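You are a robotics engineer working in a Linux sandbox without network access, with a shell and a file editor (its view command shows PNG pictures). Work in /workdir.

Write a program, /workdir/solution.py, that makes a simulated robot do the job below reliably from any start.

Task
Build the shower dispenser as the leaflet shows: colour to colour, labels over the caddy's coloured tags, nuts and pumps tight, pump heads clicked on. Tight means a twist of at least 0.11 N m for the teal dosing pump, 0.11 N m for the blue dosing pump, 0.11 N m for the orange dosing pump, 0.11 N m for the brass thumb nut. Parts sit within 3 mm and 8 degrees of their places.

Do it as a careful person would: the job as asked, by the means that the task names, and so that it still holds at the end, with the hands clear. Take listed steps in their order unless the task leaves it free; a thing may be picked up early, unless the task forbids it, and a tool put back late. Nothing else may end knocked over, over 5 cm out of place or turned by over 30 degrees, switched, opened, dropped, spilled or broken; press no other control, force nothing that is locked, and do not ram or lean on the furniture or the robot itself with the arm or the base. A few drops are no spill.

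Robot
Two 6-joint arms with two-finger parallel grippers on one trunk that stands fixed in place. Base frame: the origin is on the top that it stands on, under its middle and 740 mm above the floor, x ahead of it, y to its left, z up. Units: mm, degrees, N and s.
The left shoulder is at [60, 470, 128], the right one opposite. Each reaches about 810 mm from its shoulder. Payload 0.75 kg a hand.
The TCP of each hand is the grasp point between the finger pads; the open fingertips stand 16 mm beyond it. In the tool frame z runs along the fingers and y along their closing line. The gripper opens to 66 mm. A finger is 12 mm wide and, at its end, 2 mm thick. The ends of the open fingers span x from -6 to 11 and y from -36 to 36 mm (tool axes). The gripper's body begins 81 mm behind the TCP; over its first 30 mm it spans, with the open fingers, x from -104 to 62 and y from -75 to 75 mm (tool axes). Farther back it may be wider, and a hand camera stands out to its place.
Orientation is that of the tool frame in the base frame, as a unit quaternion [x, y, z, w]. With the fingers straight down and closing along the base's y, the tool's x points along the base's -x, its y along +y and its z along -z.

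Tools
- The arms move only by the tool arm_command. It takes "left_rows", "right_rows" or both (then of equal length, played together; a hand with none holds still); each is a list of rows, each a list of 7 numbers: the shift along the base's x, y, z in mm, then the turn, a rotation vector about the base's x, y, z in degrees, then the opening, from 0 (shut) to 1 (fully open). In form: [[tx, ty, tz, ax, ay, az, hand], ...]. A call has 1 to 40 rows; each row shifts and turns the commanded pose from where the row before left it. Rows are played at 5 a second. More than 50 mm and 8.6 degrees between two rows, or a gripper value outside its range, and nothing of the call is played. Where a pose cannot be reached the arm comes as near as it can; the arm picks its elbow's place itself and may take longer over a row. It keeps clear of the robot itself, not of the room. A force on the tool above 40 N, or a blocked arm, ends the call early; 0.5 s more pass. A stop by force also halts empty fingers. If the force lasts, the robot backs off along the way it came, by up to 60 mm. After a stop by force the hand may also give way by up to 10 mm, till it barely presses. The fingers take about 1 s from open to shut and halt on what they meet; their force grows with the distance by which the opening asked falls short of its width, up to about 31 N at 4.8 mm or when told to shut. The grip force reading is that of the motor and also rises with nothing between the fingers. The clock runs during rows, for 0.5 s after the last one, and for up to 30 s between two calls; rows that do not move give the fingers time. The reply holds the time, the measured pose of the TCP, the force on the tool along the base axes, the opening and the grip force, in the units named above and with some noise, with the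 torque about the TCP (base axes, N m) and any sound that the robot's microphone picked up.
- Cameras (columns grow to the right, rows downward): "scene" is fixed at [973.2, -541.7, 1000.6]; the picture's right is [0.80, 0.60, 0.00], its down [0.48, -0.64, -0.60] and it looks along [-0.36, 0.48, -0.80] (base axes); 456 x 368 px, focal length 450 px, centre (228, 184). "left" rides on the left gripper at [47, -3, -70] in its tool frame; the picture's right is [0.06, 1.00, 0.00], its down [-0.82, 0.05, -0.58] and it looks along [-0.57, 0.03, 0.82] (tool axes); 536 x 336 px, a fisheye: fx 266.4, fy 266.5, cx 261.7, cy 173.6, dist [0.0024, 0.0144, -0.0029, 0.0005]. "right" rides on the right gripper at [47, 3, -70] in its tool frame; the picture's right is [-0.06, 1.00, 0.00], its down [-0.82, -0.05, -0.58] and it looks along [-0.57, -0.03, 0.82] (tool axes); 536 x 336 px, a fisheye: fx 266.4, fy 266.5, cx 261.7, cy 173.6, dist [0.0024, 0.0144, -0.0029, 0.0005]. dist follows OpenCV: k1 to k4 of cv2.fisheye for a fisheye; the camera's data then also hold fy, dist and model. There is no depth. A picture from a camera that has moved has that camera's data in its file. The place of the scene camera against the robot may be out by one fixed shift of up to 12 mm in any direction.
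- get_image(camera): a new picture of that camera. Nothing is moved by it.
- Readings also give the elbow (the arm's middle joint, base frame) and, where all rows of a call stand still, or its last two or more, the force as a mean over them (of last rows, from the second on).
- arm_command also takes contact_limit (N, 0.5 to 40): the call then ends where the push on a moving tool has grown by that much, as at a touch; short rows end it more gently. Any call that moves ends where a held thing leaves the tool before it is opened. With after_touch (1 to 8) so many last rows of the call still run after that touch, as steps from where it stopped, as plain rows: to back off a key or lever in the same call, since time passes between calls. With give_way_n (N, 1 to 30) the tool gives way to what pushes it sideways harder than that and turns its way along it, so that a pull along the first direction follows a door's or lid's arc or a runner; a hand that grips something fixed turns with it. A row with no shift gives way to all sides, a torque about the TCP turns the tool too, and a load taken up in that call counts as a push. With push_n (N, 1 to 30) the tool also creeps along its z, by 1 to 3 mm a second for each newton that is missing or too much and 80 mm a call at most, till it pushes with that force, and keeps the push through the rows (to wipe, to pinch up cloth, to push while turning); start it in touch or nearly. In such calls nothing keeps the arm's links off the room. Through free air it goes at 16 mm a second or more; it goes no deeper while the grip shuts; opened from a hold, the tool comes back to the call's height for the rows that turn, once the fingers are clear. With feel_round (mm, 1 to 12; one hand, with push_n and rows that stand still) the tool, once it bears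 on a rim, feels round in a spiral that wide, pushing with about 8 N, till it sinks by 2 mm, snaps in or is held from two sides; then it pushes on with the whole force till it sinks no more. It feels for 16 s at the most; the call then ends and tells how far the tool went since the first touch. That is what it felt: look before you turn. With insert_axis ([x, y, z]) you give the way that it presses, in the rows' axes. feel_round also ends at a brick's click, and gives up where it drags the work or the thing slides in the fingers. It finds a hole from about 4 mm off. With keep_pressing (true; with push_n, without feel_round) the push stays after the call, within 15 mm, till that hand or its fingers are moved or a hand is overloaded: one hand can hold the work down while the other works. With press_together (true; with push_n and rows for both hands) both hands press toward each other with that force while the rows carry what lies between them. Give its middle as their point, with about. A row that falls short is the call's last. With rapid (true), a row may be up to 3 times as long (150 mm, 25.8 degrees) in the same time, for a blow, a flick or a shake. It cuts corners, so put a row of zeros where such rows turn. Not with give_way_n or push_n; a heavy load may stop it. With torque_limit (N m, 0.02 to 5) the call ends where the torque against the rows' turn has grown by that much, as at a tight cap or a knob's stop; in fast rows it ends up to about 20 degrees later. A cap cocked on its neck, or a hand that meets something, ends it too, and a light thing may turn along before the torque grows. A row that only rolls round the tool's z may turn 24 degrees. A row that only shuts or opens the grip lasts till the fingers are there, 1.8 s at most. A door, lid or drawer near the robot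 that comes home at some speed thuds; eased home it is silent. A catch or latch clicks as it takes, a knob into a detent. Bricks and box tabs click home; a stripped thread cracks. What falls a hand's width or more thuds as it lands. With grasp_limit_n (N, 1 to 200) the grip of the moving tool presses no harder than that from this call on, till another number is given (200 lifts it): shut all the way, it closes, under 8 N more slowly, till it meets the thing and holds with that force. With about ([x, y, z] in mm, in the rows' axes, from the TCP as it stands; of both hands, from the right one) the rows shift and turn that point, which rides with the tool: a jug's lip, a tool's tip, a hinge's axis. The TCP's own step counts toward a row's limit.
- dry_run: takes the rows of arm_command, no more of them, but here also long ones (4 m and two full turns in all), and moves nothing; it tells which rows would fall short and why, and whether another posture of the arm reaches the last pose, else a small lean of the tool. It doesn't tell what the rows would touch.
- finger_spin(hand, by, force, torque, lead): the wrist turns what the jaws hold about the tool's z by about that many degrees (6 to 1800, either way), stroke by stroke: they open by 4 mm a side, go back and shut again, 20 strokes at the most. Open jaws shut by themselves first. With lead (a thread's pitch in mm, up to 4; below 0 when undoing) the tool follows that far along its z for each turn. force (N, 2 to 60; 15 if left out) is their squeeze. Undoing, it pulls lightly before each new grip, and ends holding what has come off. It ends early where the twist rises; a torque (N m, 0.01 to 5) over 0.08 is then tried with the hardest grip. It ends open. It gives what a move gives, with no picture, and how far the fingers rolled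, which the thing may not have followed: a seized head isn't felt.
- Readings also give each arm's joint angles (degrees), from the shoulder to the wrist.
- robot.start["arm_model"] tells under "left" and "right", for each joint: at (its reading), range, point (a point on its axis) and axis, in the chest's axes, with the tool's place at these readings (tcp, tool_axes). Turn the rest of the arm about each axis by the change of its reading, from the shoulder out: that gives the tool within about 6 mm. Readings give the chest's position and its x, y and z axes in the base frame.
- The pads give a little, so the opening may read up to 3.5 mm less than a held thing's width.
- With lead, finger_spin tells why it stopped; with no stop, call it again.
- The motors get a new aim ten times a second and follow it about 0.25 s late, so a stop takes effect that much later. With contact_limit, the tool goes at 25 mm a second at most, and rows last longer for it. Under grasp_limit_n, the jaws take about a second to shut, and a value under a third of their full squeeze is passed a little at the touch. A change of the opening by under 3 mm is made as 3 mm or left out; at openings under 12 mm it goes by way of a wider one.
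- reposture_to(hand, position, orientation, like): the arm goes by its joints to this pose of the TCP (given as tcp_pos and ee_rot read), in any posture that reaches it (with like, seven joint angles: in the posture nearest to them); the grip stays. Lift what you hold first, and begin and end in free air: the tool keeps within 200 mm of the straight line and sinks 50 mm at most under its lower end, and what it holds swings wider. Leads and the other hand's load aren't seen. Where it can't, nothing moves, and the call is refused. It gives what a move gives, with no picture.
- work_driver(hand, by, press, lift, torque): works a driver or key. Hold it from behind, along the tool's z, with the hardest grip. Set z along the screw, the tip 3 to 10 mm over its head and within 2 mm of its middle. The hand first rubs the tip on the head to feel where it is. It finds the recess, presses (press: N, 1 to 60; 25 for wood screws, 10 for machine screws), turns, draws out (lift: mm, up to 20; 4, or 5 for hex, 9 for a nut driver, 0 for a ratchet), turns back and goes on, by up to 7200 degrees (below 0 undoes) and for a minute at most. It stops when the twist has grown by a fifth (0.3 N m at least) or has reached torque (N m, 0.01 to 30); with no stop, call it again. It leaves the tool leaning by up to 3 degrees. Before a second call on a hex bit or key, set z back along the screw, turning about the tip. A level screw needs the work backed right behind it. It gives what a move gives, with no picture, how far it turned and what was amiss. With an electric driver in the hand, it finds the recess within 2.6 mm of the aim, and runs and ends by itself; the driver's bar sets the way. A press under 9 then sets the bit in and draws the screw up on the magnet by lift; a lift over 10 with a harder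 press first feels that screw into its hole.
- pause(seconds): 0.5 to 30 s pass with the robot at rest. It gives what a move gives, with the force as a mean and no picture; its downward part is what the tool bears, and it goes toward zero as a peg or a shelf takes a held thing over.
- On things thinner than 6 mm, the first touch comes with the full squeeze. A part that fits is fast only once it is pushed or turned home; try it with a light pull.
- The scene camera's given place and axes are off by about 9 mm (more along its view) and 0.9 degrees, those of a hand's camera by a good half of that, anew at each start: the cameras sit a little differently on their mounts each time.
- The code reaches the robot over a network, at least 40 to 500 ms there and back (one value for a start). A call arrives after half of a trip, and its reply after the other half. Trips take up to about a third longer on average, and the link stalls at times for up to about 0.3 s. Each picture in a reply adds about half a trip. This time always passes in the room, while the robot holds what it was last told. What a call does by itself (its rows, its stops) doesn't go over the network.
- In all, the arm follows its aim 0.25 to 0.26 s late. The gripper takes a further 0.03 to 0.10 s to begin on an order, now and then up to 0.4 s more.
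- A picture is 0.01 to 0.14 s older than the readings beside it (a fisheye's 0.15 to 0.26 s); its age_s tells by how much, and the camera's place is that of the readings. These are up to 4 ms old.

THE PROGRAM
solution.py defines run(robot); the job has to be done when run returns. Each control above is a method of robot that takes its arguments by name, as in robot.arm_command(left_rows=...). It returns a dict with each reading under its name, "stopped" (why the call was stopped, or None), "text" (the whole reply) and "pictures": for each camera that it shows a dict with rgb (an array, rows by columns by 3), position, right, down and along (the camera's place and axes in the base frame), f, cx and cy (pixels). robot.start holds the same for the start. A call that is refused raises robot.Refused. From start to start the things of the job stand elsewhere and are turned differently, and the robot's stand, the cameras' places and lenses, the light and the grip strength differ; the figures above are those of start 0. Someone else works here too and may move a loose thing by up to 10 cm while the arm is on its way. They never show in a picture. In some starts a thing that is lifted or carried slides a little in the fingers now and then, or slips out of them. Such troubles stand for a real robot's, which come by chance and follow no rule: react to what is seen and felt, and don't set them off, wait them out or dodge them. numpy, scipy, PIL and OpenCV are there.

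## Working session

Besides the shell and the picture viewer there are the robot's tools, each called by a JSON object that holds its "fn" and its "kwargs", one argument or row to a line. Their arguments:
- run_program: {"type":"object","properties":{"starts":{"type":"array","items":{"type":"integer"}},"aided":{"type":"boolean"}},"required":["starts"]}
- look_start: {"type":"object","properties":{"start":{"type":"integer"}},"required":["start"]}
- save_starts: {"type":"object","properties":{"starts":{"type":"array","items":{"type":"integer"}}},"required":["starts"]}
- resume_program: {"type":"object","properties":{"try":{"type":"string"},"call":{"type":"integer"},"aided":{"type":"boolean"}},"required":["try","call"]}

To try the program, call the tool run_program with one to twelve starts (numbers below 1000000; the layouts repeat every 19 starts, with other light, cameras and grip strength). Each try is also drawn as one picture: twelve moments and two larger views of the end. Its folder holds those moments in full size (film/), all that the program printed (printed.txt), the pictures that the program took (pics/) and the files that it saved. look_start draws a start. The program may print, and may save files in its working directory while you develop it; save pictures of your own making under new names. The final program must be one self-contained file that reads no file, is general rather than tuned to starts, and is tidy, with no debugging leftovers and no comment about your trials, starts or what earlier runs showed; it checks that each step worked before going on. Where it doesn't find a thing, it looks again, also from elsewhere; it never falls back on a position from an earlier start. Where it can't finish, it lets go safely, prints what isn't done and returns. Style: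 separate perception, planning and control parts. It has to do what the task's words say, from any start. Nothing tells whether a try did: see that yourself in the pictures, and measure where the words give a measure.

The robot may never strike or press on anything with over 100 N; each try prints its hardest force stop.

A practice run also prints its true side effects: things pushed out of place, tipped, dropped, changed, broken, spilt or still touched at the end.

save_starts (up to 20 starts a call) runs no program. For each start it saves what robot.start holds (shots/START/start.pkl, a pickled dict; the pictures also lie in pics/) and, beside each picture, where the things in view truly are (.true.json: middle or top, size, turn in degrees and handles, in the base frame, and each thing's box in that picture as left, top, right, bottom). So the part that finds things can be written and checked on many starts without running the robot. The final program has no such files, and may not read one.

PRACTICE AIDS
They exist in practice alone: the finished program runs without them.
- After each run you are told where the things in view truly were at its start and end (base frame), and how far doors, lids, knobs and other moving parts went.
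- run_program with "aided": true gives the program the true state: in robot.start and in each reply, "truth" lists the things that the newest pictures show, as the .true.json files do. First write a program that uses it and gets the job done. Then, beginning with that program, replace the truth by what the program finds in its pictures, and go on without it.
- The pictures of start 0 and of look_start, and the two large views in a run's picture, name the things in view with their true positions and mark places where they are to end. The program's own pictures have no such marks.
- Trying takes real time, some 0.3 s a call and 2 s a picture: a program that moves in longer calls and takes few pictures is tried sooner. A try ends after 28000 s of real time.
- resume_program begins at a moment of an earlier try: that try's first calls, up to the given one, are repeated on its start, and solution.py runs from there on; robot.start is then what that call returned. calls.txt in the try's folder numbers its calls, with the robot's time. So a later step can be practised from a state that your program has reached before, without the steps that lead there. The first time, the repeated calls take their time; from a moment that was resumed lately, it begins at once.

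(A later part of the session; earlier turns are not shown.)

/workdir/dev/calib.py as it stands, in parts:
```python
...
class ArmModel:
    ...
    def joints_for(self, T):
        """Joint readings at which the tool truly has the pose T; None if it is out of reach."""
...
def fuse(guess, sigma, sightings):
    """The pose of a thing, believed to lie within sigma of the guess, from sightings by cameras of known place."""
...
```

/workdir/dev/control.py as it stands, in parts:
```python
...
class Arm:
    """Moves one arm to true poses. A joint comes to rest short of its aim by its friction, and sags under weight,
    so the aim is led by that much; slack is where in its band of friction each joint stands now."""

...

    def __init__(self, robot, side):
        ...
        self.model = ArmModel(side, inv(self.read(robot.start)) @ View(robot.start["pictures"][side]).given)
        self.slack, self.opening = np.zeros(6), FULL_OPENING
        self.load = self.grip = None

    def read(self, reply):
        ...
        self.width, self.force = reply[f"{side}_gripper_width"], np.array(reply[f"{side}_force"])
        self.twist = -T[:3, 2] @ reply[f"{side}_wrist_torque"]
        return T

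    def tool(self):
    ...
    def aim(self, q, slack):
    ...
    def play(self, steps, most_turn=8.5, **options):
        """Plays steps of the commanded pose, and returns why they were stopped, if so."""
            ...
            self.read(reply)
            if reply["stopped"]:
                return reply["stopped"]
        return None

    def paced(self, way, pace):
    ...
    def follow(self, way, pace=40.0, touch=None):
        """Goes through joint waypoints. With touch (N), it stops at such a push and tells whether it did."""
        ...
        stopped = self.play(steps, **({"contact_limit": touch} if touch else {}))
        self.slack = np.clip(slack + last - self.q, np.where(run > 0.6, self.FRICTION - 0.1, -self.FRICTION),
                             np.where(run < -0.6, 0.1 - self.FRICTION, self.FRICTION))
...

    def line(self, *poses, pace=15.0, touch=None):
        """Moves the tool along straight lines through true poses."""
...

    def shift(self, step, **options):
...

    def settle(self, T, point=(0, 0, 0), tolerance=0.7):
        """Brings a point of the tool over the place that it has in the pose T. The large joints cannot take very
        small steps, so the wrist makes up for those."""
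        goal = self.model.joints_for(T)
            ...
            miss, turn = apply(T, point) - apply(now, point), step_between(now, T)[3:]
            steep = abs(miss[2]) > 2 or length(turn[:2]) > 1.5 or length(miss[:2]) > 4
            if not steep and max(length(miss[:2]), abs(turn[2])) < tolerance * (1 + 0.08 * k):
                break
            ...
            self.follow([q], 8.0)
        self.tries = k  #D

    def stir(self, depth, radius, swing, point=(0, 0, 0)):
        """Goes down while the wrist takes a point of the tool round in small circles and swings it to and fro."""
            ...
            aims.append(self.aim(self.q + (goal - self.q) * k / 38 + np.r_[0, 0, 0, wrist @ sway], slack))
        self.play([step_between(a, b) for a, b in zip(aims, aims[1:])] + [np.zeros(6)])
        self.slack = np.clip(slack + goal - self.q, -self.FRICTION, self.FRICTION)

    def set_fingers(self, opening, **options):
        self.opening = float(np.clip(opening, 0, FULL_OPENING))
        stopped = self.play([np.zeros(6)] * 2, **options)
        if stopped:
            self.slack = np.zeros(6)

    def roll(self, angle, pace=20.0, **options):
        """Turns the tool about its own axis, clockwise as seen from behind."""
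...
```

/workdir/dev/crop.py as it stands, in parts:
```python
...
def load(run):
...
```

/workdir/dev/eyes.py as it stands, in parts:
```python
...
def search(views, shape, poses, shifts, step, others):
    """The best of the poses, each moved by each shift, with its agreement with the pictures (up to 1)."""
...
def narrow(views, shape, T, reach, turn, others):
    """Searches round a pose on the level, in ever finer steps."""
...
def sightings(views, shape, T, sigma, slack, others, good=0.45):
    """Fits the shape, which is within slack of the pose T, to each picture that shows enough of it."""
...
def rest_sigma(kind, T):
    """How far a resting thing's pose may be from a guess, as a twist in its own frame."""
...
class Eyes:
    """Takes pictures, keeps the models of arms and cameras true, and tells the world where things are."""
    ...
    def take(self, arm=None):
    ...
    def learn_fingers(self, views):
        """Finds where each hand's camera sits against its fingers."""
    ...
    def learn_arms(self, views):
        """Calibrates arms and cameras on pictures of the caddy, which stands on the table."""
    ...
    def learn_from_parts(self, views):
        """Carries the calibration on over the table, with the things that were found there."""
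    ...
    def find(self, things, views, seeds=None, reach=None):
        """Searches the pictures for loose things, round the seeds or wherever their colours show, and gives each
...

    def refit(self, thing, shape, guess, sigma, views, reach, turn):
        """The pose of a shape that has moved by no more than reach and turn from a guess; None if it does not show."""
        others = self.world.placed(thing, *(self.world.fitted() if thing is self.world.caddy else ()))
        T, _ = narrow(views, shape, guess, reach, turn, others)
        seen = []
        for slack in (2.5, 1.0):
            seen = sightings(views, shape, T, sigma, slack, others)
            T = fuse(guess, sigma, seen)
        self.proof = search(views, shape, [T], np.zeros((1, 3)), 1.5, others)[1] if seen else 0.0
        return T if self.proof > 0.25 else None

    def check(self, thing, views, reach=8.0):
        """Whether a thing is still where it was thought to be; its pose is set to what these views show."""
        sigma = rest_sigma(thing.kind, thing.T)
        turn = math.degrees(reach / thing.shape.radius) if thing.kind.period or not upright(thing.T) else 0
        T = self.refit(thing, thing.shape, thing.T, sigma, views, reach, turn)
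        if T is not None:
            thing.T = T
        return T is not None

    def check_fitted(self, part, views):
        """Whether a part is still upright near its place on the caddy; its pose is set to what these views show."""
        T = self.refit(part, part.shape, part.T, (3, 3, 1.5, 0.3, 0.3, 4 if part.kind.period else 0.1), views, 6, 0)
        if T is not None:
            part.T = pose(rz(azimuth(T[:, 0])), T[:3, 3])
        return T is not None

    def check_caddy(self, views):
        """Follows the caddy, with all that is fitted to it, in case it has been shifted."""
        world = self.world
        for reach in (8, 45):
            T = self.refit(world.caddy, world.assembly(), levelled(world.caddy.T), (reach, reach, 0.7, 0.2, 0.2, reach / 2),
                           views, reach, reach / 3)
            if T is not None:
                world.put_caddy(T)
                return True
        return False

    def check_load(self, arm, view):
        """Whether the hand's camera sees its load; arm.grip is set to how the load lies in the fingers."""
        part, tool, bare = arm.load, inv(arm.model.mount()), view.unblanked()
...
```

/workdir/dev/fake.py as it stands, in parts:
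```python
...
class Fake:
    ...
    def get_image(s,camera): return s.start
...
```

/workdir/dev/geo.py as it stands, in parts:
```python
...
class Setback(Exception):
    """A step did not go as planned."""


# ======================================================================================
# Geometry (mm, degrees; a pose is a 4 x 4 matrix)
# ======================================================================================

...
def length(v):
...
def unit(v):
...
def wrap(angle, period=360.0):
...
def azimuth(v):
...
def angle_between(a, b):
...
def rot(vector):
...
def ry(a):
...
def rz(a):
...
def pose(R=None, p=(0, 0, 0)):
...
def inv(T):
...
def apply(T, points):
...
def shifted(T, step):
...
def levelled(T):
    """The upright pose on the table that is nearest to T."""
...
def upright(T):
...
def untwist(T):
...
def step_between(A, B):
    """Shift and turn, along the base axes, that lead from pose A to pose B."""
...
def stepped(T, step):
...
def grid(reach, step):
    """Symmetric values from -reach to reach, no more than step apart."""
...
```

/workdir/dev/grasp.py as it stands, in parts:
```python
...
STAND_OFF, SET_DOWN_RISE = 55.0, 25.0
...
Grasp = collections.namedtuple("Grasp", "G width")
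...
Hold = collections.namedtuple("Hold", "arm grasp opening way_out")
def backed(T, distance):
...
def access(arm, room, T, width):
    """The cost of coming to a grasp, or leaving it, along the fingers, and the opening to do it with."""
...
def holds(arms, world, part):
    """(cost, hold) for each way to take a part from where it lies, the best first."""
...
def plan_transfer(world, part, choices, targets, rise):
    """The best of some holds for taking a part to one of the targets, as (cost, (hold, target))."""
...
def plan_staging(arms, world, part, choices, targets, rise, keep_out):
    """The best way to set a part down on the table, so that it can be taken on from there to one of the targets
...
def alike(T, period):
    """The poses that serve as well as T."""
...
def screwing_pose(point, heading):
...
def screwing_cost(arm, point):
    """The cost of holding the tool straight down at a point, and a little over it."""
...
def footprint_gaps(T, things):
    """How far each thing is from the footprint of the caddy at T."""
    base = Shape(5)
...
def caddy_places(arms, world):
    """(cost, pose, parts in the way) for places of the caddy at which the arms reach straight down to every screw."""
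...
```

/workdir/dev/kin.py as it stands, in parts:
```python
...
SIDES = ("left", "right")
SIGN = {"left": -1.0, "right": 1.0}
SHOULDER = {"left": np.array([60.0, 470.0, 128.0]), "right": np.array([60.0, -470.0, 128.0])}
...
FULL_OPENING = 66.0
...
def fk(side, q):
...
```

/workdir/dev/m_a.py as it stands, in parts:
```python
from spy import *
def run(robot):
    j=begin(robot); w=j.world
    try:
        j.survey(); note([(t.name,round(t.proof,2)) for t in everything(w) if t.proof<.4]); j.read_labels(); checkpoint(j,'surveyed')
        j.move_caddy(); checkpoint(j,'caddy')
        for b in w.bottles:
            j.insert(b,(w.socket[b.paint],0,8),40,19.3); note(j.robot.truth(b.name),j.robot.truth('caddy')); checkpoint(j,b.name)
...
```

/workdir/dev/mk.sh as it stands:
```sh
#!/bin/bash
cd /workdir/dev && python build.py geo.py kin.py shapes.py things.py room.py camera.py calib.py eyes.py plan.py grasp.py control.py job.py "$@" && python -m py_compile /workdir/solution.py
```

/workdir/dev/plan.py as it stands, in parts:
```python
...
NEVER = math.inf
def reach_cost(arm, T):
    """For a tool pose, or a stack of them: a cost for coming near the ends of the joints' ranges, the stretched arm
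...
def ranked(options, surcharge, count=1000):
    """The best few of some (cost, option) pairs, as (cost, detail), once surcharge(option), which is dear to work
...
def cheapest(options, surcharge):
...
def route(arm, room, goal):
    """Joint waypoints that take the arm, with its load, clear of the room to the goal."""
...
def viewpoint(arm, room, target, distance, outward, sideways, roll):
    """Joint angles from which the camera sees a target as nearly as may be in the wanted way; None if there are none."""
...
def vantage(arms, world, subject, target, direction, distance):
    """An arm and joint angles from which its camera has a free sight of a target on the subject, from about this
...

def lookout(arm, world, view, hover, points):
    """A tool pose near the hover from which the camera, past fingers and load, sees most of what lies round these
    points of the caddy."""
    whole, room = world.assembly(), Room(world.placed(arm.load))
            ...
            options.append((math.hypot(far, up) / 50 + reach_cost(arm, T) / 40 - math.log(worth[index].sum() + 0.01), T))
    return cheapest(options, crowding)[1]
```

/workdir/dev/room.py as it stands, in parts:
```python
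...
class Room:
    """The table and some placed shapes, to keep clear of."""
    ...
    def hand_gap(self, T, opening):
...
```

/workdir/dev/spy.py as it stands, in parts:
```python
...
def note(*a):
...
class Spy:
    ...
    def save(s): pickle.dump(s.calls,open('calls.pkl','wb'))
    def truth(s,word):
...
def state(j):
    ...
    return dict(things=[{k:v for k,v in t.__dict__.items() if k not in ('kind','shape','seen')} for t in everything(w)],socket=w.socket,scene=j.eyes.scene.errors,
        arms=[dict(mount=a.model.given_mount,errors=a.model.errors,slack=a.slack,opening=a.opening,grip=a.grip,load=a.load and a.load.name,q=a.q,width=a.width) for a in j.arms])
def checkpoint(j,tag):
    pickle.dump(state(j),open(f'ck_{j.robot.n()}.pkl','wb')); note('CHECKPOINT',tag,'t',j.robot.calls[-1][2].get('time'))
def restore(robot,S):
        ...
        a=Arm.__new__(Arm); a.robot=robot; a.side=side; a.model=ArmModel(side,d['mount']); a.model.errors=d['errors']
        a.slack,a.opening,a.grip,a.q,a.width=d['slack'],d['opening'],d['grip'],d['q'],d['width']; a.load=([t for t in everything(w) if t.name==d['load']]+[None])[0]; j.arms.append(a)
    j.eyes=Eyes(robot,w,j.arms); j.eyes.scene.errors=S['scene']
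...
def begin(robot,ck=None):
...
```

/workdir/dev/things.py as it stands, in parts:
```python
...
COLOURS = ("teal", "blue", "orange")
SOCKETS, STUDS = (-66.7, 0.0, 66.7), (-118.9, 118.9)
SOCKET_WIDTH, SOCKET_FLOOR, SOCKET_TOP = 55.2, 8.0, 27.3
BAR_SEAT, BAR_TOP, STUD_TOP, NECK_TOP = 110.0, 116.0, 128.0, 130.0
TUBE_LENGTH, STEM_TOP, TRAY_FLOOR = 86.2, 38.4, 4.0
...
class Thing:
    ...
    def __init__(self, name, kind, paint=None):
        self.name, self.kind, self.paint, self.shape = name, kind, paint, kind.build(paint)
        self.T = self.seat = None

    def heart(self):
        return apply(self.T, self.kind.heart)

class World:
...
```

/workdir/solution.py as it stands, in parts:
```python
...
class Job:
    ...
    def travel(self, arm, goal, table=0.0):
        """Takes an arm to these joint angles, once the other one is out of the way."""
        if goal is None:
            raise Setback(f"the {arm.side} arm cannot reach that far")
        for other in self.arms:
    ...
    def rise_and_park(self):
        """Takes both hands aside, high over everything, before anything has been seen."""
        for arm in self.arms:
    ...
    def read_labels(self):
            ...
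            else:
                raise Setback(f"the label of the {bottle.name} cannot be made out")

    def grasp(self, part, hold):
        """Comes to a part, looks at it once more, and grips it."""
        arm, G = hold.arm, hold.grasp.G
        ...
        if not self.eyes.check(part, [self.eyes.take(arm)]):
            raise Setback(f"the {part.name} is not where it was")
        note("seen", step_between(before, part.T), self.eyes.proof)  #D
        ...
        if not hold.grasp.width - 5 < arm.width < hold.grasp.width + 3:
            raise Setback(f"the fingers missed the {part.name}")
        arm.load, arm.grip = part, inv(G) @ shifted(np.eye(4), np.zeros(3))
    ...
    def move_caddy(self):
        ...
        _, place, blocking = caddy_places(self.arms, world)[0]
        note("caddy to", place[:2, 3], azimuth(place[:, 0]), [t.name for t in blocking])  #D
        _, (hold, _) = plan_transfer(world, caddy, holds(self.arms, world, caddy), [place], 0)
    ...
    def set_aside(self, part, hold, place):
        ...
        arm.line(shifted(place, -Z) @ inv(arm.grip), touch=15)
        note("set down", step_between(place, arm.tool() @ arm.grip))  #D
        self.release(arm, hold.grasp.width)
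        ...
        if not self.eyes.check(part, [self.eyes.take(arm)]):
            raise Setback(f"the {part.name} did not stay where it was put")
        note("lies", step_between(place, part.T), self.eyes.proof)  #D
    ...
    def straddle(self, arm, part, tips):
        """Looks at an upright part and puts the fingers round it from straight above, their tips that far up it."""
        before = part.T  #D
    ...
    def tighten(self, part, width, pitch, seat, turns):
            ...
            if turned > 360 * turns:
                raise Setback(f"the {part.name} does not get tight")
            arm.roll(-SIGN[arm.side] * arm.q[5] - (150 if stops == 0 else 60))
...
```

```bash
cd /workdir; for r in 013 014; do echo == $r; cut -c1-190 runs/${r}_start15/printed.txt | head -42; done; sed -n '/^def run/,$p' runs/021_start15/solution.py | cut -c1-260;  sed -n '/^def run/,$p' runs/020_start15/solution.py | cut -c1-260
```

```text
== 013
#153 plan locking bar 11.33 inf
#155 seen [0.4 0.8 0.8 0.7 0.5 -0.1] 0.45
#157 arrived [1.3 0.2 1.3 0.1 -0.4 0.0]
#159 gripped [-0.7 -0.4 1.9 0.5 0.2 -0.0] 43.20 44
#161 load True [-0.1 -0.4 -0.2] [-1.3 -0.1 1.6] (0.59 0.86) 43.20
#164 load True [1.6 -1.0 0.6] [-0.9 0.0 1.3] (0.66 0.81) 43.20
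#164 peek [0.6 0.3 -0.2 -0.0 0.2 -0.1] 0.33
#166 load True [0.1 -0.0 0.1] [0.2 0.0 0.1] (0.73 0.75) 43.20
#166 caddy seen [0.0 0.0 0.0 0.0 0.0 0.0] (0.73 0.75)
#168 settled 1 [0.5 -0.5 0.1 0.1 0.0 -0.1]
#169 load True [1.0 0.6 0.4] [0.0 0.1 -0.7] (0.70 0.85) 43.20
#169 caddy seen [0.0 0.0 0.0 0.0 0.0 0.0] (0.70 0.85)
#171 settled 1 [-0.5 -0.3 0.9 0.3 0.1 0.0]
#172 locking [ -1.2  -0.8 139. ] yaw -1.0 tilt 1 || caddy [370.  40.] 102.0
#173 lowered to 11 [0.2 0.9 14.5 0.7 -0.2 -0.0] [7.1 9.9 2.0]
#174 lowered to -4.00 [0.5 1.4 7.9 1.8 -0.5 -0.1] [3.1 1.3 11.2]
#177 sits [0.8 1.4 7.7 2.3 5.4 -0.2] 0.56
#178 locking [ -0.4  -2.  122. ] yaw -1.0 tilt 7 || caddy [370.  40.] 102.0
#178 CHECKPOINT bar t None
#178 plan first nut 12.59 inf
#181 seen [-0.6 -0.2 -0.1 -0.1 -0.0 -0.0] 0.69
#183 arrived [0.6 -1.2 0.4 -0.3 -0.2 -0.3]
#186 gripped [0.7 0.0 -0.6 -0.1 0.7 0.3] 24.80 25.60
#188 load True [-0.4 0.6 -0.7] [0.4 0.3 -1.2] (0.85 0.95) 24.80
#190 left [0.5 -0.5 -0.8] [66.4 36.8 56.6 -28.8 55.0 -143.2]
#191 load True [-0.2 -0.6 -0.5] [0.5 0.0 -0.8] (0.76 0.97) 24.80
Traceback (most recent call last):
  File "solution.py", line 2015, in run
    j.aim(arm,local,24); target=j.aim(arm,local,16); note(rel(j,'nut')); checkpoint(j,'nut over')
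    ~~~~~^^^^^^^^^^^^^^
  File "solution.py", line 1891, in aim
    raise Setback("the caddy is not where it was")
<run_path>.Setback: the caddy is not where it was
== 014
#153 plan locking bar 11.33 inf
#155 seen [0.5 0.8 0.9 0.7 0.6 -0.1] 0.46
#157 arrived [1.5 -0.1 2.0 0.1 -0.4 0.0]
#161 gripped [0.1 0.1 1.8 0.5 -0.1 0.1] 43.20 44
#163 load True [-0.3 0.1 -0.0] [-0.9 -0.1 2.0] (0.59 0.90) 43.20
#165 load True [0.8 -0.4 0.2] [-0.9 0.0 0.8] (0.71 0.87) 43.20
#165 lookout [-34.6 -20.0 32.0]
#167 load True [0.9 0.8 0.4] [-0.1 -0.1 2.4] (0.62 0.82) 43.20
#167 caddy seen [0.5 0.4 -0.2 -0.1 0.1 -0.2] 0.33
#169 settled 0 [0.3 -0.2 -1.6 0.0 -0.1 0.2]
#170 load True [-0.0 -0.6 -0.1] [0.6 0.2 -2.8] (0.68 0.90) 43.20
#172 load True [0.7 -0.5 0.3] [0.1 -0.0 0.0] (0.67 0.92) 43.20
#172 stirred [0.2 -0.3 14.9 -1.2 0.1 0.5] [5.3 8.8 1.8]
#173 lowered to 6 [0.4 -0.1 8.7 -1.2 0.1 0.5] [4.0 8.5 3.7]
#174 load True [-0.1 -2.7 0.1] [0.0 0.0 -0.1] (0.72 0.92) 43.20
#175 low [0.5 -0.2 8.8 -3.8 -0.5 0.3] locking [ -1.4  -1.7 122. ] yaw 0.0 tilt 4 || caddy [370.  40.] 102.0
#177 load True [0.3 -1.3 0.1] [0.0 -0.0 1.0] (0.68 0.78) 43.20
#177 lookout [-40.0 0.0 57.0]
#179 load True [-0.7 -0.4 -0.4] [-0.6 -0.1 0.6] (0.65 0.61) 43.20
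#179 caddy seen [0.0 -0.4 0.1 0.1 -0.1 0.0] 0.34
#185 settled 4 [-0.6 0.1 -1.8 0.3 0.6 0.1]
#186 load True [0.1 1.4 0.1] [0.7 0.1 -1.5] (0.67 0.90) 43.20
#188 load True [0.7 -1.5 0.3] [0.1 -0.0 0.0] (0.68 0.94) 43.20
#188 stirred [2.6 1.9 20.8 1.3 1.1 -0.1] [2.8 4.4 8.9]
#189 lowered to 6 [3.0 3.8 21.1 2.6 0.5 -0.2] [-1.9 -2.5 13.4]
#190 load True [1.2 -1.1 0.5] [0.1 0.0 -0.1] (0.66 0.94) 43.20
#191 low [3.0 3.7 21.3 1.2 1.5 -0.2] locking [  2.1  -4.5 135. ] yaw -1.0 tilt 2 || caddy [370.  39.] 102.0
#193 load True [-1.1 1.0 -0.5] [-1.1 -0.1 2.2] (0.69 0.87) 43.20
#193 lookout [-40.0 0.0 57.0]
#195 load True [-0.3 -0.1 -0.1] [-0.2 -0.1 0.3] (0.68 0.84) 43.20
#195 caddy seen [0.4 0.1 -0.1 -0.1 0.0 0.1] 0.33
#203 settled 6 [0.0 0.2 -1.4 0.1 0.3 -0.2]
#204 load True [-0.5 -1.0 -0.3] [1.3 0.1 -2.4] (0.66 0.92) 43.20
#206 load True [1.3 0.2 0.6] [-0.4 0.1 -0.0] (0.72 0.91) 43.20
#206 stirred [-0.5 -0.7 12.6 -0.9 1.0 0.4] [-1.1 -1.1 -0.6]
#207 lowered to 6 [-0.3 -0.8 8.7 -0.8 1.0 0.5] [0.1 2.4 1.7]
#208 load True [0.5 -0.2 0.3] [0.4 -0.0 -0.5] (0.73 0.89) 43.20
#209 low [-0.4 -0.7 9.3 -1.2 1.5 0.4] locking [ -0.2  -1.  122. ] yaw 0.0 tilt 1 || caddy [370.  39.] 102.0
#210 lowered to -1 [-0.5 0.0 3.0 -1.0 1.6 0.4] [0.3 0.7 4.9]
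#213 sits [-1.0 0.1 -0.8 -0.1 -0.5 0.3] 0.52
#214 locking [  0.   0. 113.] yaw 0.0 tilt 0 || caddy [370.  39.] 102.0
#214 CHECKPOINT bar t None
def run(robot):
    j=begin(robot,('020_start15',529)); w=j.world
    R=lambda:j.robot.calls[-1][2]
    try:
        p=w.heads[2]; x=w.socket[p.paint]; w.pumps[2].seat[2]=117; w.put_caddy(w.caddy.T)
        hold,local=j.bring(p,(x,0,146),30); arm=hold.arm
        note(arm.side,hold.grasp.G[:3,2],hold.grasp.width,arm.q); checkpoint(j,'head over')
        target=j.aim(arm,local,14,[(x,0,150)]); note(rel(j,'head'),rel(j,'dosing',False)); checkpoint(j,'hover')
        for k in range(12):
            arm.play([np.r_[0,0,-3,0,0,0],np.zeros(6),np.zeros(6)]); note(step_between(target,arm.tool()@arm.grip),R().get('left_mean force'),[(k,v) for k,v in R().items() if k in('sound','sounds','heard')],[k for k in R() if k[:4] not in('left','righ','ches')
            if arm.force[2]>28: break
    except Exception: traceback.print_exc(file=__import__('sys').stdout)
    finally: j.robot.save()
def run(robot):
    j=begin(robot,('019_start15',466)); w=j.world
    try:
        p=w.pumps[2]; arm=j.arms[0]; x=w.socket[p.paint]
        local=inv(w.caddy.T)@arm.tool()@arm.grip; local=pose(rz(azimuth(local[:,0])),(x,0,120)); hold=Hold(arm,Grasp(None,32.4),0,0)
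        target=j.aim(arm,local,102,[(x,0,130)],(0,0,-86)); j.lower(arm,target,60); j.hover(arm,target,24)
        for k in range(6):
            before=w.caddy.T; j.eyes.check_caddy([j.watch_load(arm)]); note('caddy',step_between(before,w.caddy.T),j.eyes.proof)
            target=w.caddy.T@local; j.hover(arm,target,15); note(rel(j,'dosing'))
            h=j.lower(arm,target,4); note(rel(j,'dosing'))
            if h<7.5: break
            j.hover(arm,target,20)
        j.lower(arm,target,-3); note(rel(j,'dosing'))
        j.let_go(hold,(x,0,124)); note(rel(j,'dosing')); checkpoint(j,'pump on')
        j.tighten(p,32.4,3,118,5); note(rel(j,'dosing')); checkpoint(j,'pump tight')
    except Exception: traceback.print_exc(file=__import__('sys').stdout)
    finally: j.robot.save()
```

```bash
cd /workdir/dev; cp job.py old/job_v1.py; cp control.py old/control_v1.py; cp eyes.py old/eyes_v1.py
python - <<'EOF'
import re
s=open('control.py').read()
s=s.replace('''    so the aim is led by that much; slack is where in its band of friction each joint stands now."""''','''    so the aim is led by that much; slack is where in its band of friction each joint stands now, and strain how far
    the aim has run on beyond that."""''')
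s=s.replace('''        self.slack, self.opening = np.zeros(6), FULL_OPENING
        self.load = self.grip = None
''','''        self.slack, self.strain, self.opening = np.zeros(6), np.zeros(6), FULL_OPENING
        self.load = self.grip = None
''')
s=s.replace('''        self.twist = -T[:3, 2] @ reply[f"{side}_wrist_torque"]
''','''        self.twist = -T[:3, 2] @ reply[f"{side}_wrist_torque"]
        self.heard = " ".join(line for line in reply["text"].splitlines() if line.startswith("heard"))
''')
s=s.replace('''            if reply["stopped"]:
                return reply["stopped"]
''','''            if reply["stopped"]:
                self.slack, self.strain = np.zeros(6), np.zeros(6)
                return reply["stopped"]
''')
a=s.index('        self.slack = np.clip(slack + last - self.q, np.where'); b=s.index('    def line(')
s=s[:a]+'''        if not stopped:
            self.note_lag(slack + last - self.q, run)
        elif not touch or "left the tool" in stopped:
            raise Setback(f"the {self.side} arm was stopped ({stopped})")
        return bool(stopped)

    def note_lag(self, lag, run):
        """Splits what the joints lag behind their aim, after running so far one way, into slack and strain."""
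        self.slack = np.clip(lag, np.where(run > 0.6, self.FRICTION - 0.1, -self.FRICTION),
                             np.where(run < -0.6, 0.1 - self.FRICTION, self.FRICTION))
        self.strain = self.strain + lag - self.slack

    def relax(self):
        """Takes the aim back to where the tool is, after it has pressed or pulled on something."""
        step = step_between(self.aim(self.q + self.strain, self.slack), self.aim(self.q, self.slack))
        self.strain = np.zeros(6)
        if length(step) > 1.5:
            self.play([step / 3] * 3 + [np.zeros(6)])

'''+s[b:]
s=s.replace('''    def settle(self, T, point=(0, 0, 0), tolerance=0.7):
        """Brings a point of the tool over the place that it has in the pose T. The large joints cannot take very
        small steps, so the wrist makes up for those."""''','''    def settle(self, T, point=(0, 0, 0), tolerance=0.7, span=50.0):
        """Brings a point of the tool, and what lies within span of it, over the place that it has in the pose T. The
        large joints cannot take very small steps, so the wrist makes up for those."""''')
s=s.replace('''            steep = abs(miss[2]) > 2 or length(turn[:2]) > 1.5 or length(miss[:2]) > 4
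            if not steep and max(length(miss[:2]), abs(turn[2])) < tolerance * (1 + 0.08 * k):''','''            steep = k < 4 and (abs(miss[2]) > 2 or length(turn[:2]) > 1.5 or length(miss[:2]) > 4)
            if not steep and max(length(miss[:2]), span * math.radians(abs(turn[2]))) < tolerance * (1 + 0.08 * k):''')
s=s.replace('''        self.tries = k  #D
''','''        self.strain = np.zeros(6)
        self.tries = k  #D
''')
s=s.replace('''        self.play([step_between(a, b) for a, b in zip(aims, aims[1:])] + [np.zeros(6)])
        self.slack = np.clip(slack + goal - self.q, -self.FRICTION, self.FRICTION)
''','''        stopped = self.play([step_between(a, b) for a, b in zip(aims, aims[1:])] + [np.zeros(6)])
        if stopped:
            raise Setback(f"the {self.side} arm was stopped ({stopped})")
        self.note_lag(slack + goal - self.q, np.zeros(6))
''')
s=s.replace('''    def set_fingers(self, opening, **options):
        self.opening = float(np.clip(opening, 0, FULL_OPENING))
        stopped = self.play([np.zeros(6)] * 2, **options)
        if stopped:
            self.slack = np.zeros(6)
''','''    def push(self, depth, force):
        """Pushes down, step by step, till a snap is heard, the force is reached or the aim has gone that deep; then
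        takes the aim back. Returns whether it snapped."""
        gone, stopped, start = 0.0, None, self.tool()
        while gone < depth and self.force[2] < force and not stopped and (gone == 0 or "snap" not in self.heard):
            step = 8.0 if self.force[2] < 8 and gone < 24 else 4.0
            stopped, gone = self.play([np.r_[0, 0, -step / 2, 0, 0, 0]] * 2 + [np.zeros(6)]), gone + step
        snapped = "snap" in self.heard
        note("pushed", gone, self.force, self.heard, stopped, step_between(start, self.tool()))  #D
        if not stopped:
            self.play([np.r_[0, 0, gone / 4, 0, 0, 0]] * 4 + [np.zeros(6)])
            self.slack = np.zeros(6)
        return snapped

    def set_fingers(self, opening):
        self.opening = float(np.clip(opening, 0, FULL_OPENING))
        self.play([np.zeros(6)] * 2)
''')
open('control.py','w').write(s)

s=open('eyes.py').read()
a=s.index('    def refit('); b=s.index('    def check_load(')
s=s[:a]+'''    def refit(self, thing, shape, guess, sigma, views, reach, turn):
        """The pose of a shape that has moved by no more than reach and turn from a guess, and its proof."""
        others = self.world.placed(thing, *(self.world.fitted() if thing is self.world.caddy else ()))
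        T, _ = narrow(views, shape, guess, reach, turn, others)
        guess = guess if reach < 10 else T
        for slack in (2.5, 1.0):
            seen = sightings(views, shape, T, sigma, slack, others)
            T = fuse(guess, sigma, seen)
        self.proof = search(views, shape, [T], np.zeros((1, 3)), 1.5, others)[1] if seen else 0.0  #D
        return T, search(views, shape, [T], np.zeros((1, 3)), 1.5, others)[1] if seen else 0.0

    def check(self, thing, views, least=0.25):
        """Whether a loose thing is still where it was thought to be; its pose is set to what these views show."""
        turn = math.degrees(8 / thing.shape.radius) if thing.kind.period or not upright(thing.T) else 0
        T, proof = self.refit(thing, thing.shape, thing.T, rest_sigma(thing.kind, thing.T), views, 8, turn)
        if proof > least:
            thing.T = T
        return proof > least

    def check_fitted(self, part, views):
        """Whether a part is still upright near its place on the caddy; its pose is set to what these views show."""
        T, proof = self.refit(part, part.shape, part.T, (3, 3, 1.5, 0.3, 0.3, 4 if part.kind.period else 0.1), views, 8, 0)
        if proof > 0.25:
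            part.T = pose(rz(azimuth(T[:, 0])), T[:3, 3])
        return proof > 0.25

    def check_caddy(self, views, reaches=(8,)):
        """Follows the caddy, with all that is fitted to it, in case it has been shifted; tells whether it shows."""
        world, whole = self.world, self.world.assembly()
        fits = [self.refit(world.caddy, whole, levelled(world.caddy.T), (6, 6, 1.2, 0.2, 0.2, 3), views, reach, reach / 3)
                for reach in reaches]
        T, proof = max(fits, key=lambda fit: fit[1])
        self.proof = proof  #D
        if proof > 0.22:
            world.put_caddy(T)
        return proof > 0.22

    def anchor(self, views):
        """Sets each view's camera by the caddy in its picture, so that parts can be measured against the caddy."""
        world, whole = self.world, self.world.assembly()
        for view in views:
            for seen in sightings([view], whole, world.caddy.T, (2, 2, 2, 0.4, 0.4, 0.4), 2.5,
                                  world.placed(world.caddy, *world.fitted())):
                view.camera = world.caddy.T @ inv(seen.fitted)

    def measure(self, part, views):
        """The pose of a part that was put on the caddy about as part.T, but may be higher, lower or askew; None if
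        it is not there."""
        others, fits = self.world.placed(part), []
        shifts = np.array(list(itertools.product(grid(4.5, 1.5), grid(4.5, 1.5), np.arange(-7.5, 22, 1.5))))
        leans = [ry(4), ry(-4)] if part.kind is BAR else [rot(11 * rz(heading) @ X) for heading in range(0, 360, 45)]
        for turns, odds in (([rz(yaw) for yaw in ((0, -12, 12) if part.kind is HEAD else (0,))], 1.0), (leans, 0.85)):
            T = guess = search(views, part.shape, [part.T @ pose(R) for R in turns], shifts, 1.5, others)[0]
            sigma = (3, 3, 3, 4, 4, 8 if part.kind.period else 0.1)
            for slack in (2.5, 1.0):
                seen = sightings(views, part.shape, T, sigma, slack, others)
                T = fuse(guess, sigma, seen)
            fits += [(odds * search(views, part.shape, [T], np.zeros((1, 3)), 1.5, others)[1], T)] if seen else []
        proof, T = max(fits + [(0.22, None)], key=lambda fit: fit[0])
        self.proof = proof  #D
        return T

'''+s[b:]
open('eyes.py','w').write(s)

s=open('plan.py').read()
s=s.replace('''def lookout(arm, world, view, hover, points):
    """A tool pose near the hover from which the camera, past fingers and load, sees most of what lies round these
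    points of the caddy."""''','''def lookouts(arm, world, view, hover, points):
    """A few tool poses near the hover from which the camera, past fingers and load, sees most of what lies round
    these points of the caddy."""''')
s=s.replace('''    return cheapest(options, crowding)[1]''','''    return [T for _, T in ranked(options, crowding, 3)]''')
open('plan.py','w').write(s)

s=open('things.py').read()
s=s.replace('''        self.T = self.seat = None

    def heart''','''        self.T = self.seat = None
        self.proof, self.seen, self.label_read = 0.0, [], False

    def heart''')
open('things.py','w').write(s)
EOF
cat > job.py <<'EOF'
from control import *
# ======================================================================================
# The job: getting about and finding things
# ======================================================================================

CADDY_LOOKS = ((20, 0, 0), (30, 22, 75), (25, -22, -75), (45, 0, -150), (30, 8, 140))
AREA_LOOKS = {"left": (((640, 170), (15, 0, 100)), ((430, 190), (0, 0, 30)), ((400, 430), (5, 0, -130)),
                       ((470, 330), (20, 10, 150)), ((620, 440), (10, 0, 0)), ((580, 300), (5, -10, -60))),
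              "right": (((560, -290), (15, 15, 90)), ((470, -300), (5, -20, -60)), ((510, -410), (0, 0, 0)))}
PARKED = np.array([0.0, -24.0, 98.0, 0.0, 88.0, 0.0])
SAFE_HEIGHT, UNKNOWN_HEIGHT = 330.0, 135.0


class Scout:
    """Takes the hands' cameras to where they are needed."""

    def __init__(self, robot):
        self.robot, self.world = robot, World()
        self.arms = [Arm(robot, side) for side in SIDES]
        self.eyes = Eyes(robot, self.world, self.arms)
        self.views = []

    def park(self, *arms, table=0.0):
        for arm in arms:
            if np.abs(arm.q - PARKED).max() > 5:
                arm.follow(route(arm, Room(self.world.placed(arm.load), table), PARKED))
                self.carried(arm)

    def carried(self, arm):
        arm.strain = np.zeros(6)
        if arm.load:
            arm.load.T = arm.tool() @ arm.grip

    def travel(self, arm, goal, table=0.0):
        """Takes an arm to these joint angles, once the other one is out of the way."""
        if goal is None:
            raise Setback(f"the {arm.side} arm cannot reach that far")
        self.park(*[other for other in self.arms if other is not arm], table=table)
        arm.follow(route(arm, Room(self.world.placed(arm.load), table), goal))
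        self.carried(arm)

    def look(self, arm, target, distance, posture):
        """A picture, if it can be had, from high enough to clear whatever has not been seen yet."""
        goal = viewpoint(arm, Room(self.world.placed(), UNKNOWN_HEIGHT), np.asarray(target, float), distance, *posture)
        if goal is None or arm.load:
            return []
        arm.opening = FULL_OPENING
        self.travel(arm, goal, UNKNOWN_HEIGHT)
        return [self.eyes.take(arm)]

    def look_from(self, subject, target, direction, distance=200, arms=None):
        stand = vantage([arm for arm in arms or self.arms if not arm.load], self.world, subject, target, direction, distance)
        if stand is None:
            return []
        if stand[0].tool()[2, 3] > SAFE_HEIGHT - 50:
            stand[0].opening = FULL_OPENING
        self.travel(*stand)
        return [self.eyes.take(stand[0])]

    def rise_and_park(self):
        """Takes both hands aside, high over everything, before anything has been seen."""
        for arm in self.arms:
            raised = arm.q.copy()
            while fk(arm.side, raised)[2, 3] < SAFE_HEIGHT:
                raised[1] -= 1
            arm.follow([raised, PARKED])

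    def survey(self):
        world, eyes = self.world, self.eyes
        self.rise_and_park()
        views = [eyes.take()]
        eyes.find([world.caddy], views, [np.array([470, 0])], 160)
        for arm in self.arms:
            for posture in CADDY_LOOKS:
                views += self.look(arm, world.caddy.heart(), 240, posture)
            for place, posture in AREA_LOOKS[arm.side]:
                views += self.look(arm, (*place, 20), 300, posture)
        eyes.learn_fingers(views)
        eyes.learn_arms(views)
        eyes.find([world.leaflet], views, [(190, 0)], 160)
        eyes.find([world.trays[0]], views, [(510, 320)], 130)
        eyes.find([world.trays[1]], views, [(510, -320)], 130)
        eyes.find(world.bottles, views)
        eyes.find([world.bar], views, [(510, -400)], 110)
        eyes.find(world.pumps + world.heads + world.nuts, views)
        eyes.learn_from_parts(views)
        self.views = views
        note("surveyed", [(t.name, round(t.proof, 2)) for t in [world.caddy, world.leaflet] + world.trays + world.parts if t.proof < 0.4])  #D

    def look_round(self, point):
        """Pictures of the table round a point, by the fixed camera and the nearest free hand."""
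        self.park(*self.arms)
        arm = min(self.arms, key=lambda arm: length(point - SHOULDER[arm.side]) + 1000 * bool(arm.load))
        views = [self.eyes.take()]
        for posture in ((5, 0, 0), (25, 20, 80), (15, -20, -80)):
            views += self.look(arm, (point[0], point[1], 20), 300, posture)
        return views

    def look_everywhere(self):
        self.park(*self.arms)
        return [view for arm in self.arms for place, posture in AREA_LOOKS[arm.side] + (((450, 0), (20, 0, 0)),)
                for view in self.look(arm, (*place, 20), 300, posture)]

    def relocate(self, part):
        """Looks for a part that is not where it was: first round that place, then all over the table."""
        last = None if part.T is None else part.heart()
        part.T, part.seat, part.label_read, views = None, None, False, []
        for wide in (False, True)[last is None:]:
            views += self.look_everywhere() if wide else self.look_round(last)
            if part.kind is BAR:
                seeds = [(x, y) for x in (380, 580) for y in range(-500, 501, 200)] if wide else [last]
                self.eyes.find([part], views, seeds, 120)
            else:
                self.eyes.find([part], views)
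            note("relocate", part.name, wide, part.proof, part.T is not None and part.heart(), part.T is not None and part.T[:3, 2], tru(self, part))  #D
            if part.proof > (0.25 if wide else 0.36):
                self.views = views
                return
        part.T = None
        raise Setback(f"the {part.name} cannot be found")

    def follow_caddy(self, views):
        """Finds the caddy in these pictures or, failing that, in new ones."""
        if not self.eyes.check_caddy(views, (8, 30)):
            note("caddy lost", self.eyes.proof)  #D
            if not self.eyes.check_caddy(self.look_round(self.world.caddy.heart()), (8, 50, 120)):
                raise Setback("the caddy cannot be found")

    def read_label(self, bottle):
        for k in range(6):
            doubtful = self.eyes.read_label(bottle, self.views)
            if not doubtful:
                bottle.label_read = True
                return
            T = doubtful[k % len(doubtful)]
            self.views += self.look_from(bottle, apply(T, LABEL), unit(0.7 * Z - T[:3, 1]))
        raise Setback(f"the label of the {bottle.name} cannot be made out")

    def read_tags(self):
        caddy, views = self.world.caddy, []
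        for turn in (35, -35, 215, 145, 0, 180):
            front = np.sign(caddy.T[0, 1]) * rz(turn) @ caddy.T[:3, 1]
            tag = apply(caddy.T, TAG * (1, -np.sign(front @ caddy.T[:3, 1]), 1))
            views += self.look_from(caddy, tag, unit(front + 0.8 * Z), 220)
            self.follow_caddy(views[-1:] or [self.eyes.take()])
            self.eyes.read_tags(views)
            if self.world.socket:
                note("tags", self.world.socket, len(views))  #D
                return
        raise Setback("the caddy's tags cannot be made out")

    def inspect(self, part, arm):
        """Looks at a part that has been put on the caddy, from where the arm is and from the side. Sets its pose to
        what is seen, and returns that in the caddy's frame with the pictures; None if it is not there."""
        world, part.seat = self.world, None
        local, views = inv(world.caddy.T) @ part.T, [self.eyes.take(arm)]
        for turn in (40, -40, 90):
            toward = np.sign(arm.model.tool(PARKED)[:3, 3] @ world.caddy.T[:3, 0]) * turn
            views += self.look_from(part, part.heart(), unit(0.9 * Z - rz(toward) @ world.caddy.T[:3, 1]), 180, [arm])
            self.follow_caddy(views)
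            self.eyes.anchor(views)
            part.T = world.caddy.T @ local
            T = self.eyes.measure(part, views)
            note("inspect", part.name, len(views), T is not None and untwist(inv(world.caddy.T) @ T), self.eyes.proof, tru(self, part))  #D
            if T is not None:
                part.T = T
                return inv(world.caddy.T) @ T, views
        return None, views


# ======================================================================================
# The job: handling things
# ======================================================================================

# An opening that a part has to pass on its way down: its height over the place where the part is let go, how far
# to go in, how far in shows that it has passed, the leading points of the part, and the swing that helps it in.
Gate = collections.namedtuple("Gate", "mouth depth passed tips swing")
# How a part goes on: its heights on the caddy when let go and when home, the rise from which it is let down, how far
# the aim is pressed on at the end, and the gates.
Mount = collections.namedtuple("Mount", "loose home rise press gates")
MOUNTS = {
    BOTTLE: Mount(SOCKET_FLOOR, SOCKET_FLOOR, 40, 4, [Gate(19.3, 11, 4.5, [0 * Z], 2)]),
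    BAR: Mount(BAR_SEAT, BAR_SEAT, 38, 2, [Gate(20, 13, 5.5, [x * X for x in STUDS], 1.3)]),
    NUT: Mount(BAR_TOP + 6, BAR_TOP, 28, 2, [Gate(6, 8, 2.8, [0 * Z], 0)]),
    PUMP: Mount(123, 117, 105, 3, [Gate(93.2, 35, 15, [-TUBE_LENGTH * Z], 0), Gate(7, 9, 3.2, [0 * Z], 0)]),
    HEAD: Mount(153, 147, 26, 10, [Gate(2.4, 5, -3, [0 * Z], 0)])}
# A thread's pitch, and the most turns that it can take.
THREADS = {NUT: (1.0, 11), PUMP: (3.0, 5)}
TIGHT = 0.13


class Fitter(Scout):
    """Takes things, and puts them on the caddy."""

    def grasp(self, part, hold, least):
        """Comes to a part, looks at it once more, and grips it."""
        arm, G = hold.arm, hold.grasp.G
        self.park(*[other for other in self.arms if other is not arm])
        arm.opening = hold.opening
        self.travel(arm, arm.model.joints_for(backed(part.T @ G, STAND_OFF)))
        before = part.T  #D
        there = self.eyes.check(part, [self.eyes.take(arm)], least)
        note("seen", part.name, arm.side, there, step_between(before, part.T), self.eyes.proof)  #D
        if not there:
            raise Lost(f"the {part.name} is not where it was")
        T = part.T @ G
        arm.line(backed(T, 30))
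        arm.strain = np.zeros(6)
        arm.line(T, touch=25)
        note("arrived", step_between(T, arm.tool()))  #D
        if length(step_between(T, arm.tool())[:3]) > 7:
            raise Lost(f"something is in the way of the fingers at the {part.name}")
        arm.settle(T, tolerance=1.0)
        arm.set_fingers(0)
        note("gripped", step_between(T, arm.tool()), arm.width, hold.grasp.width)  #D
        if not max(hold.grasp.width - 5, 1) < arm.width < hold.grasp.width + 3:
            arm.set_fingers(hold.opening)
            raise Lost(f"the fingers missed the {part.name}")
        arm.load, arm.grip, part.seat = part, inv(G), None

    def pick(self, part, hold):
        self.grasp(part, hold, 0.35 if part.proof > 0.5 else 0.25)
        T = hold.arm.tool()
        hold.arm.line(*[shifted(T, shift) for shift in hold.way_out])
        self.watch_load(hold.arm)

    def watch_load(self, arm):
        view = self.eyes.take(arm)
        before = arm.grip  #D
        seen = arm.width > 1 and self.eyes.check_load(arm, view)
        change = np.r_[apply(arm.grip, arm.load.kind.heart) - apply(before, arm.load.kind.heart), untwist(arm.grip @ inv(before))[3:]]  #D
        if not seen or np.abs(change).max() > 2.5: note("load", seen, change, self.eyes.proof, arm.width)  #D
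        if not seen:
            raise Setback(f"the {arm.load.name} does not show in the hand")
        return view

    def release(self, arm):
        """Opens the fingers as far as there is room, and draws them back."""
        part, width = arm.load, arm.width + 1.5
        arm.relax()
        part.T, arm.load = arm.tool() @ arm.grip, None
        arm.set_fingers(access(arm, Room(self.world.placed()), arm.tool(), width)[1] or width + 9)
        self.withdraw(arm)

    def withdraw(self, arm):
        """Draws the hand back along its fingers, as far as the arm can."""
        for back in (STAND_OFF, 40, 25, 12):
            if arm.model.joints_for(backed(arm.tool(), back)) is not None:
                arm.line(backed(arm.tool(), back))
                break
        arm.strain = np.zeros(6)

    def drag_caddy(self, place):
        world, caddy = self.world, self.world.caddy
        _, plan = plan_transfer(world, caddy, holds(self.arms, world, caddy), [place], 0)
        if plan is None:
            raise Setback("there is no way to take hold of the caddy")
        arm = plan[0].arm
        self.grasp(caddy, plan[0], 0.3)
        for _ in range(3):
            step = step_between(arm.tool() @ arm.grip, place) * (1, 1, 0, 0, 0, 1)
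            note("drag", step)  #D
            if length(step) > 4:
                arm.line(stepped(arm.tool() @ arm.grip, step) @ inv(arm.grip), pace=8)
        self.release(arm)
        caddy.T = levelled(caddy.T)
        self.follow_caddy([self.eyes.take(arm)])
        note("caddy at", step_between(place, caddy.T), self.eyes.proof)  #D

    def holder(self, part):
        return next((arm for arm in self.arms if arm.load is part), None)

    def choices(self, part):
        """The ways to take a part or, if it is held, the one in which it is."""
        arm = self.holder(part)
        return [(0, Hold(arm, Grasp(inv(arm.grip), arm.width + 1.5), 0, []))] if arm else holds(self.arms, self.world, part)

    def set_aside(self, part, hold, place):
        arm = hold.arm
        if arm.load is None:
            self.pick(part, hold)
        self.travel(arm, arm.model.joints_for(shifted(place, SET_DOWN_RISE * Z) @ inv(arm.grip)))
        self.watch_load(arm)
        arm.line(shifted(place, -Z) @ inv(arm.grip), touch=15)
        note("set down", step_between(place, arm.tool() @ arm.grip))  #D
        self.release(arm)
        part.T = place
        if not self.eyes.check(part, [self.eyes.take(arm)]):
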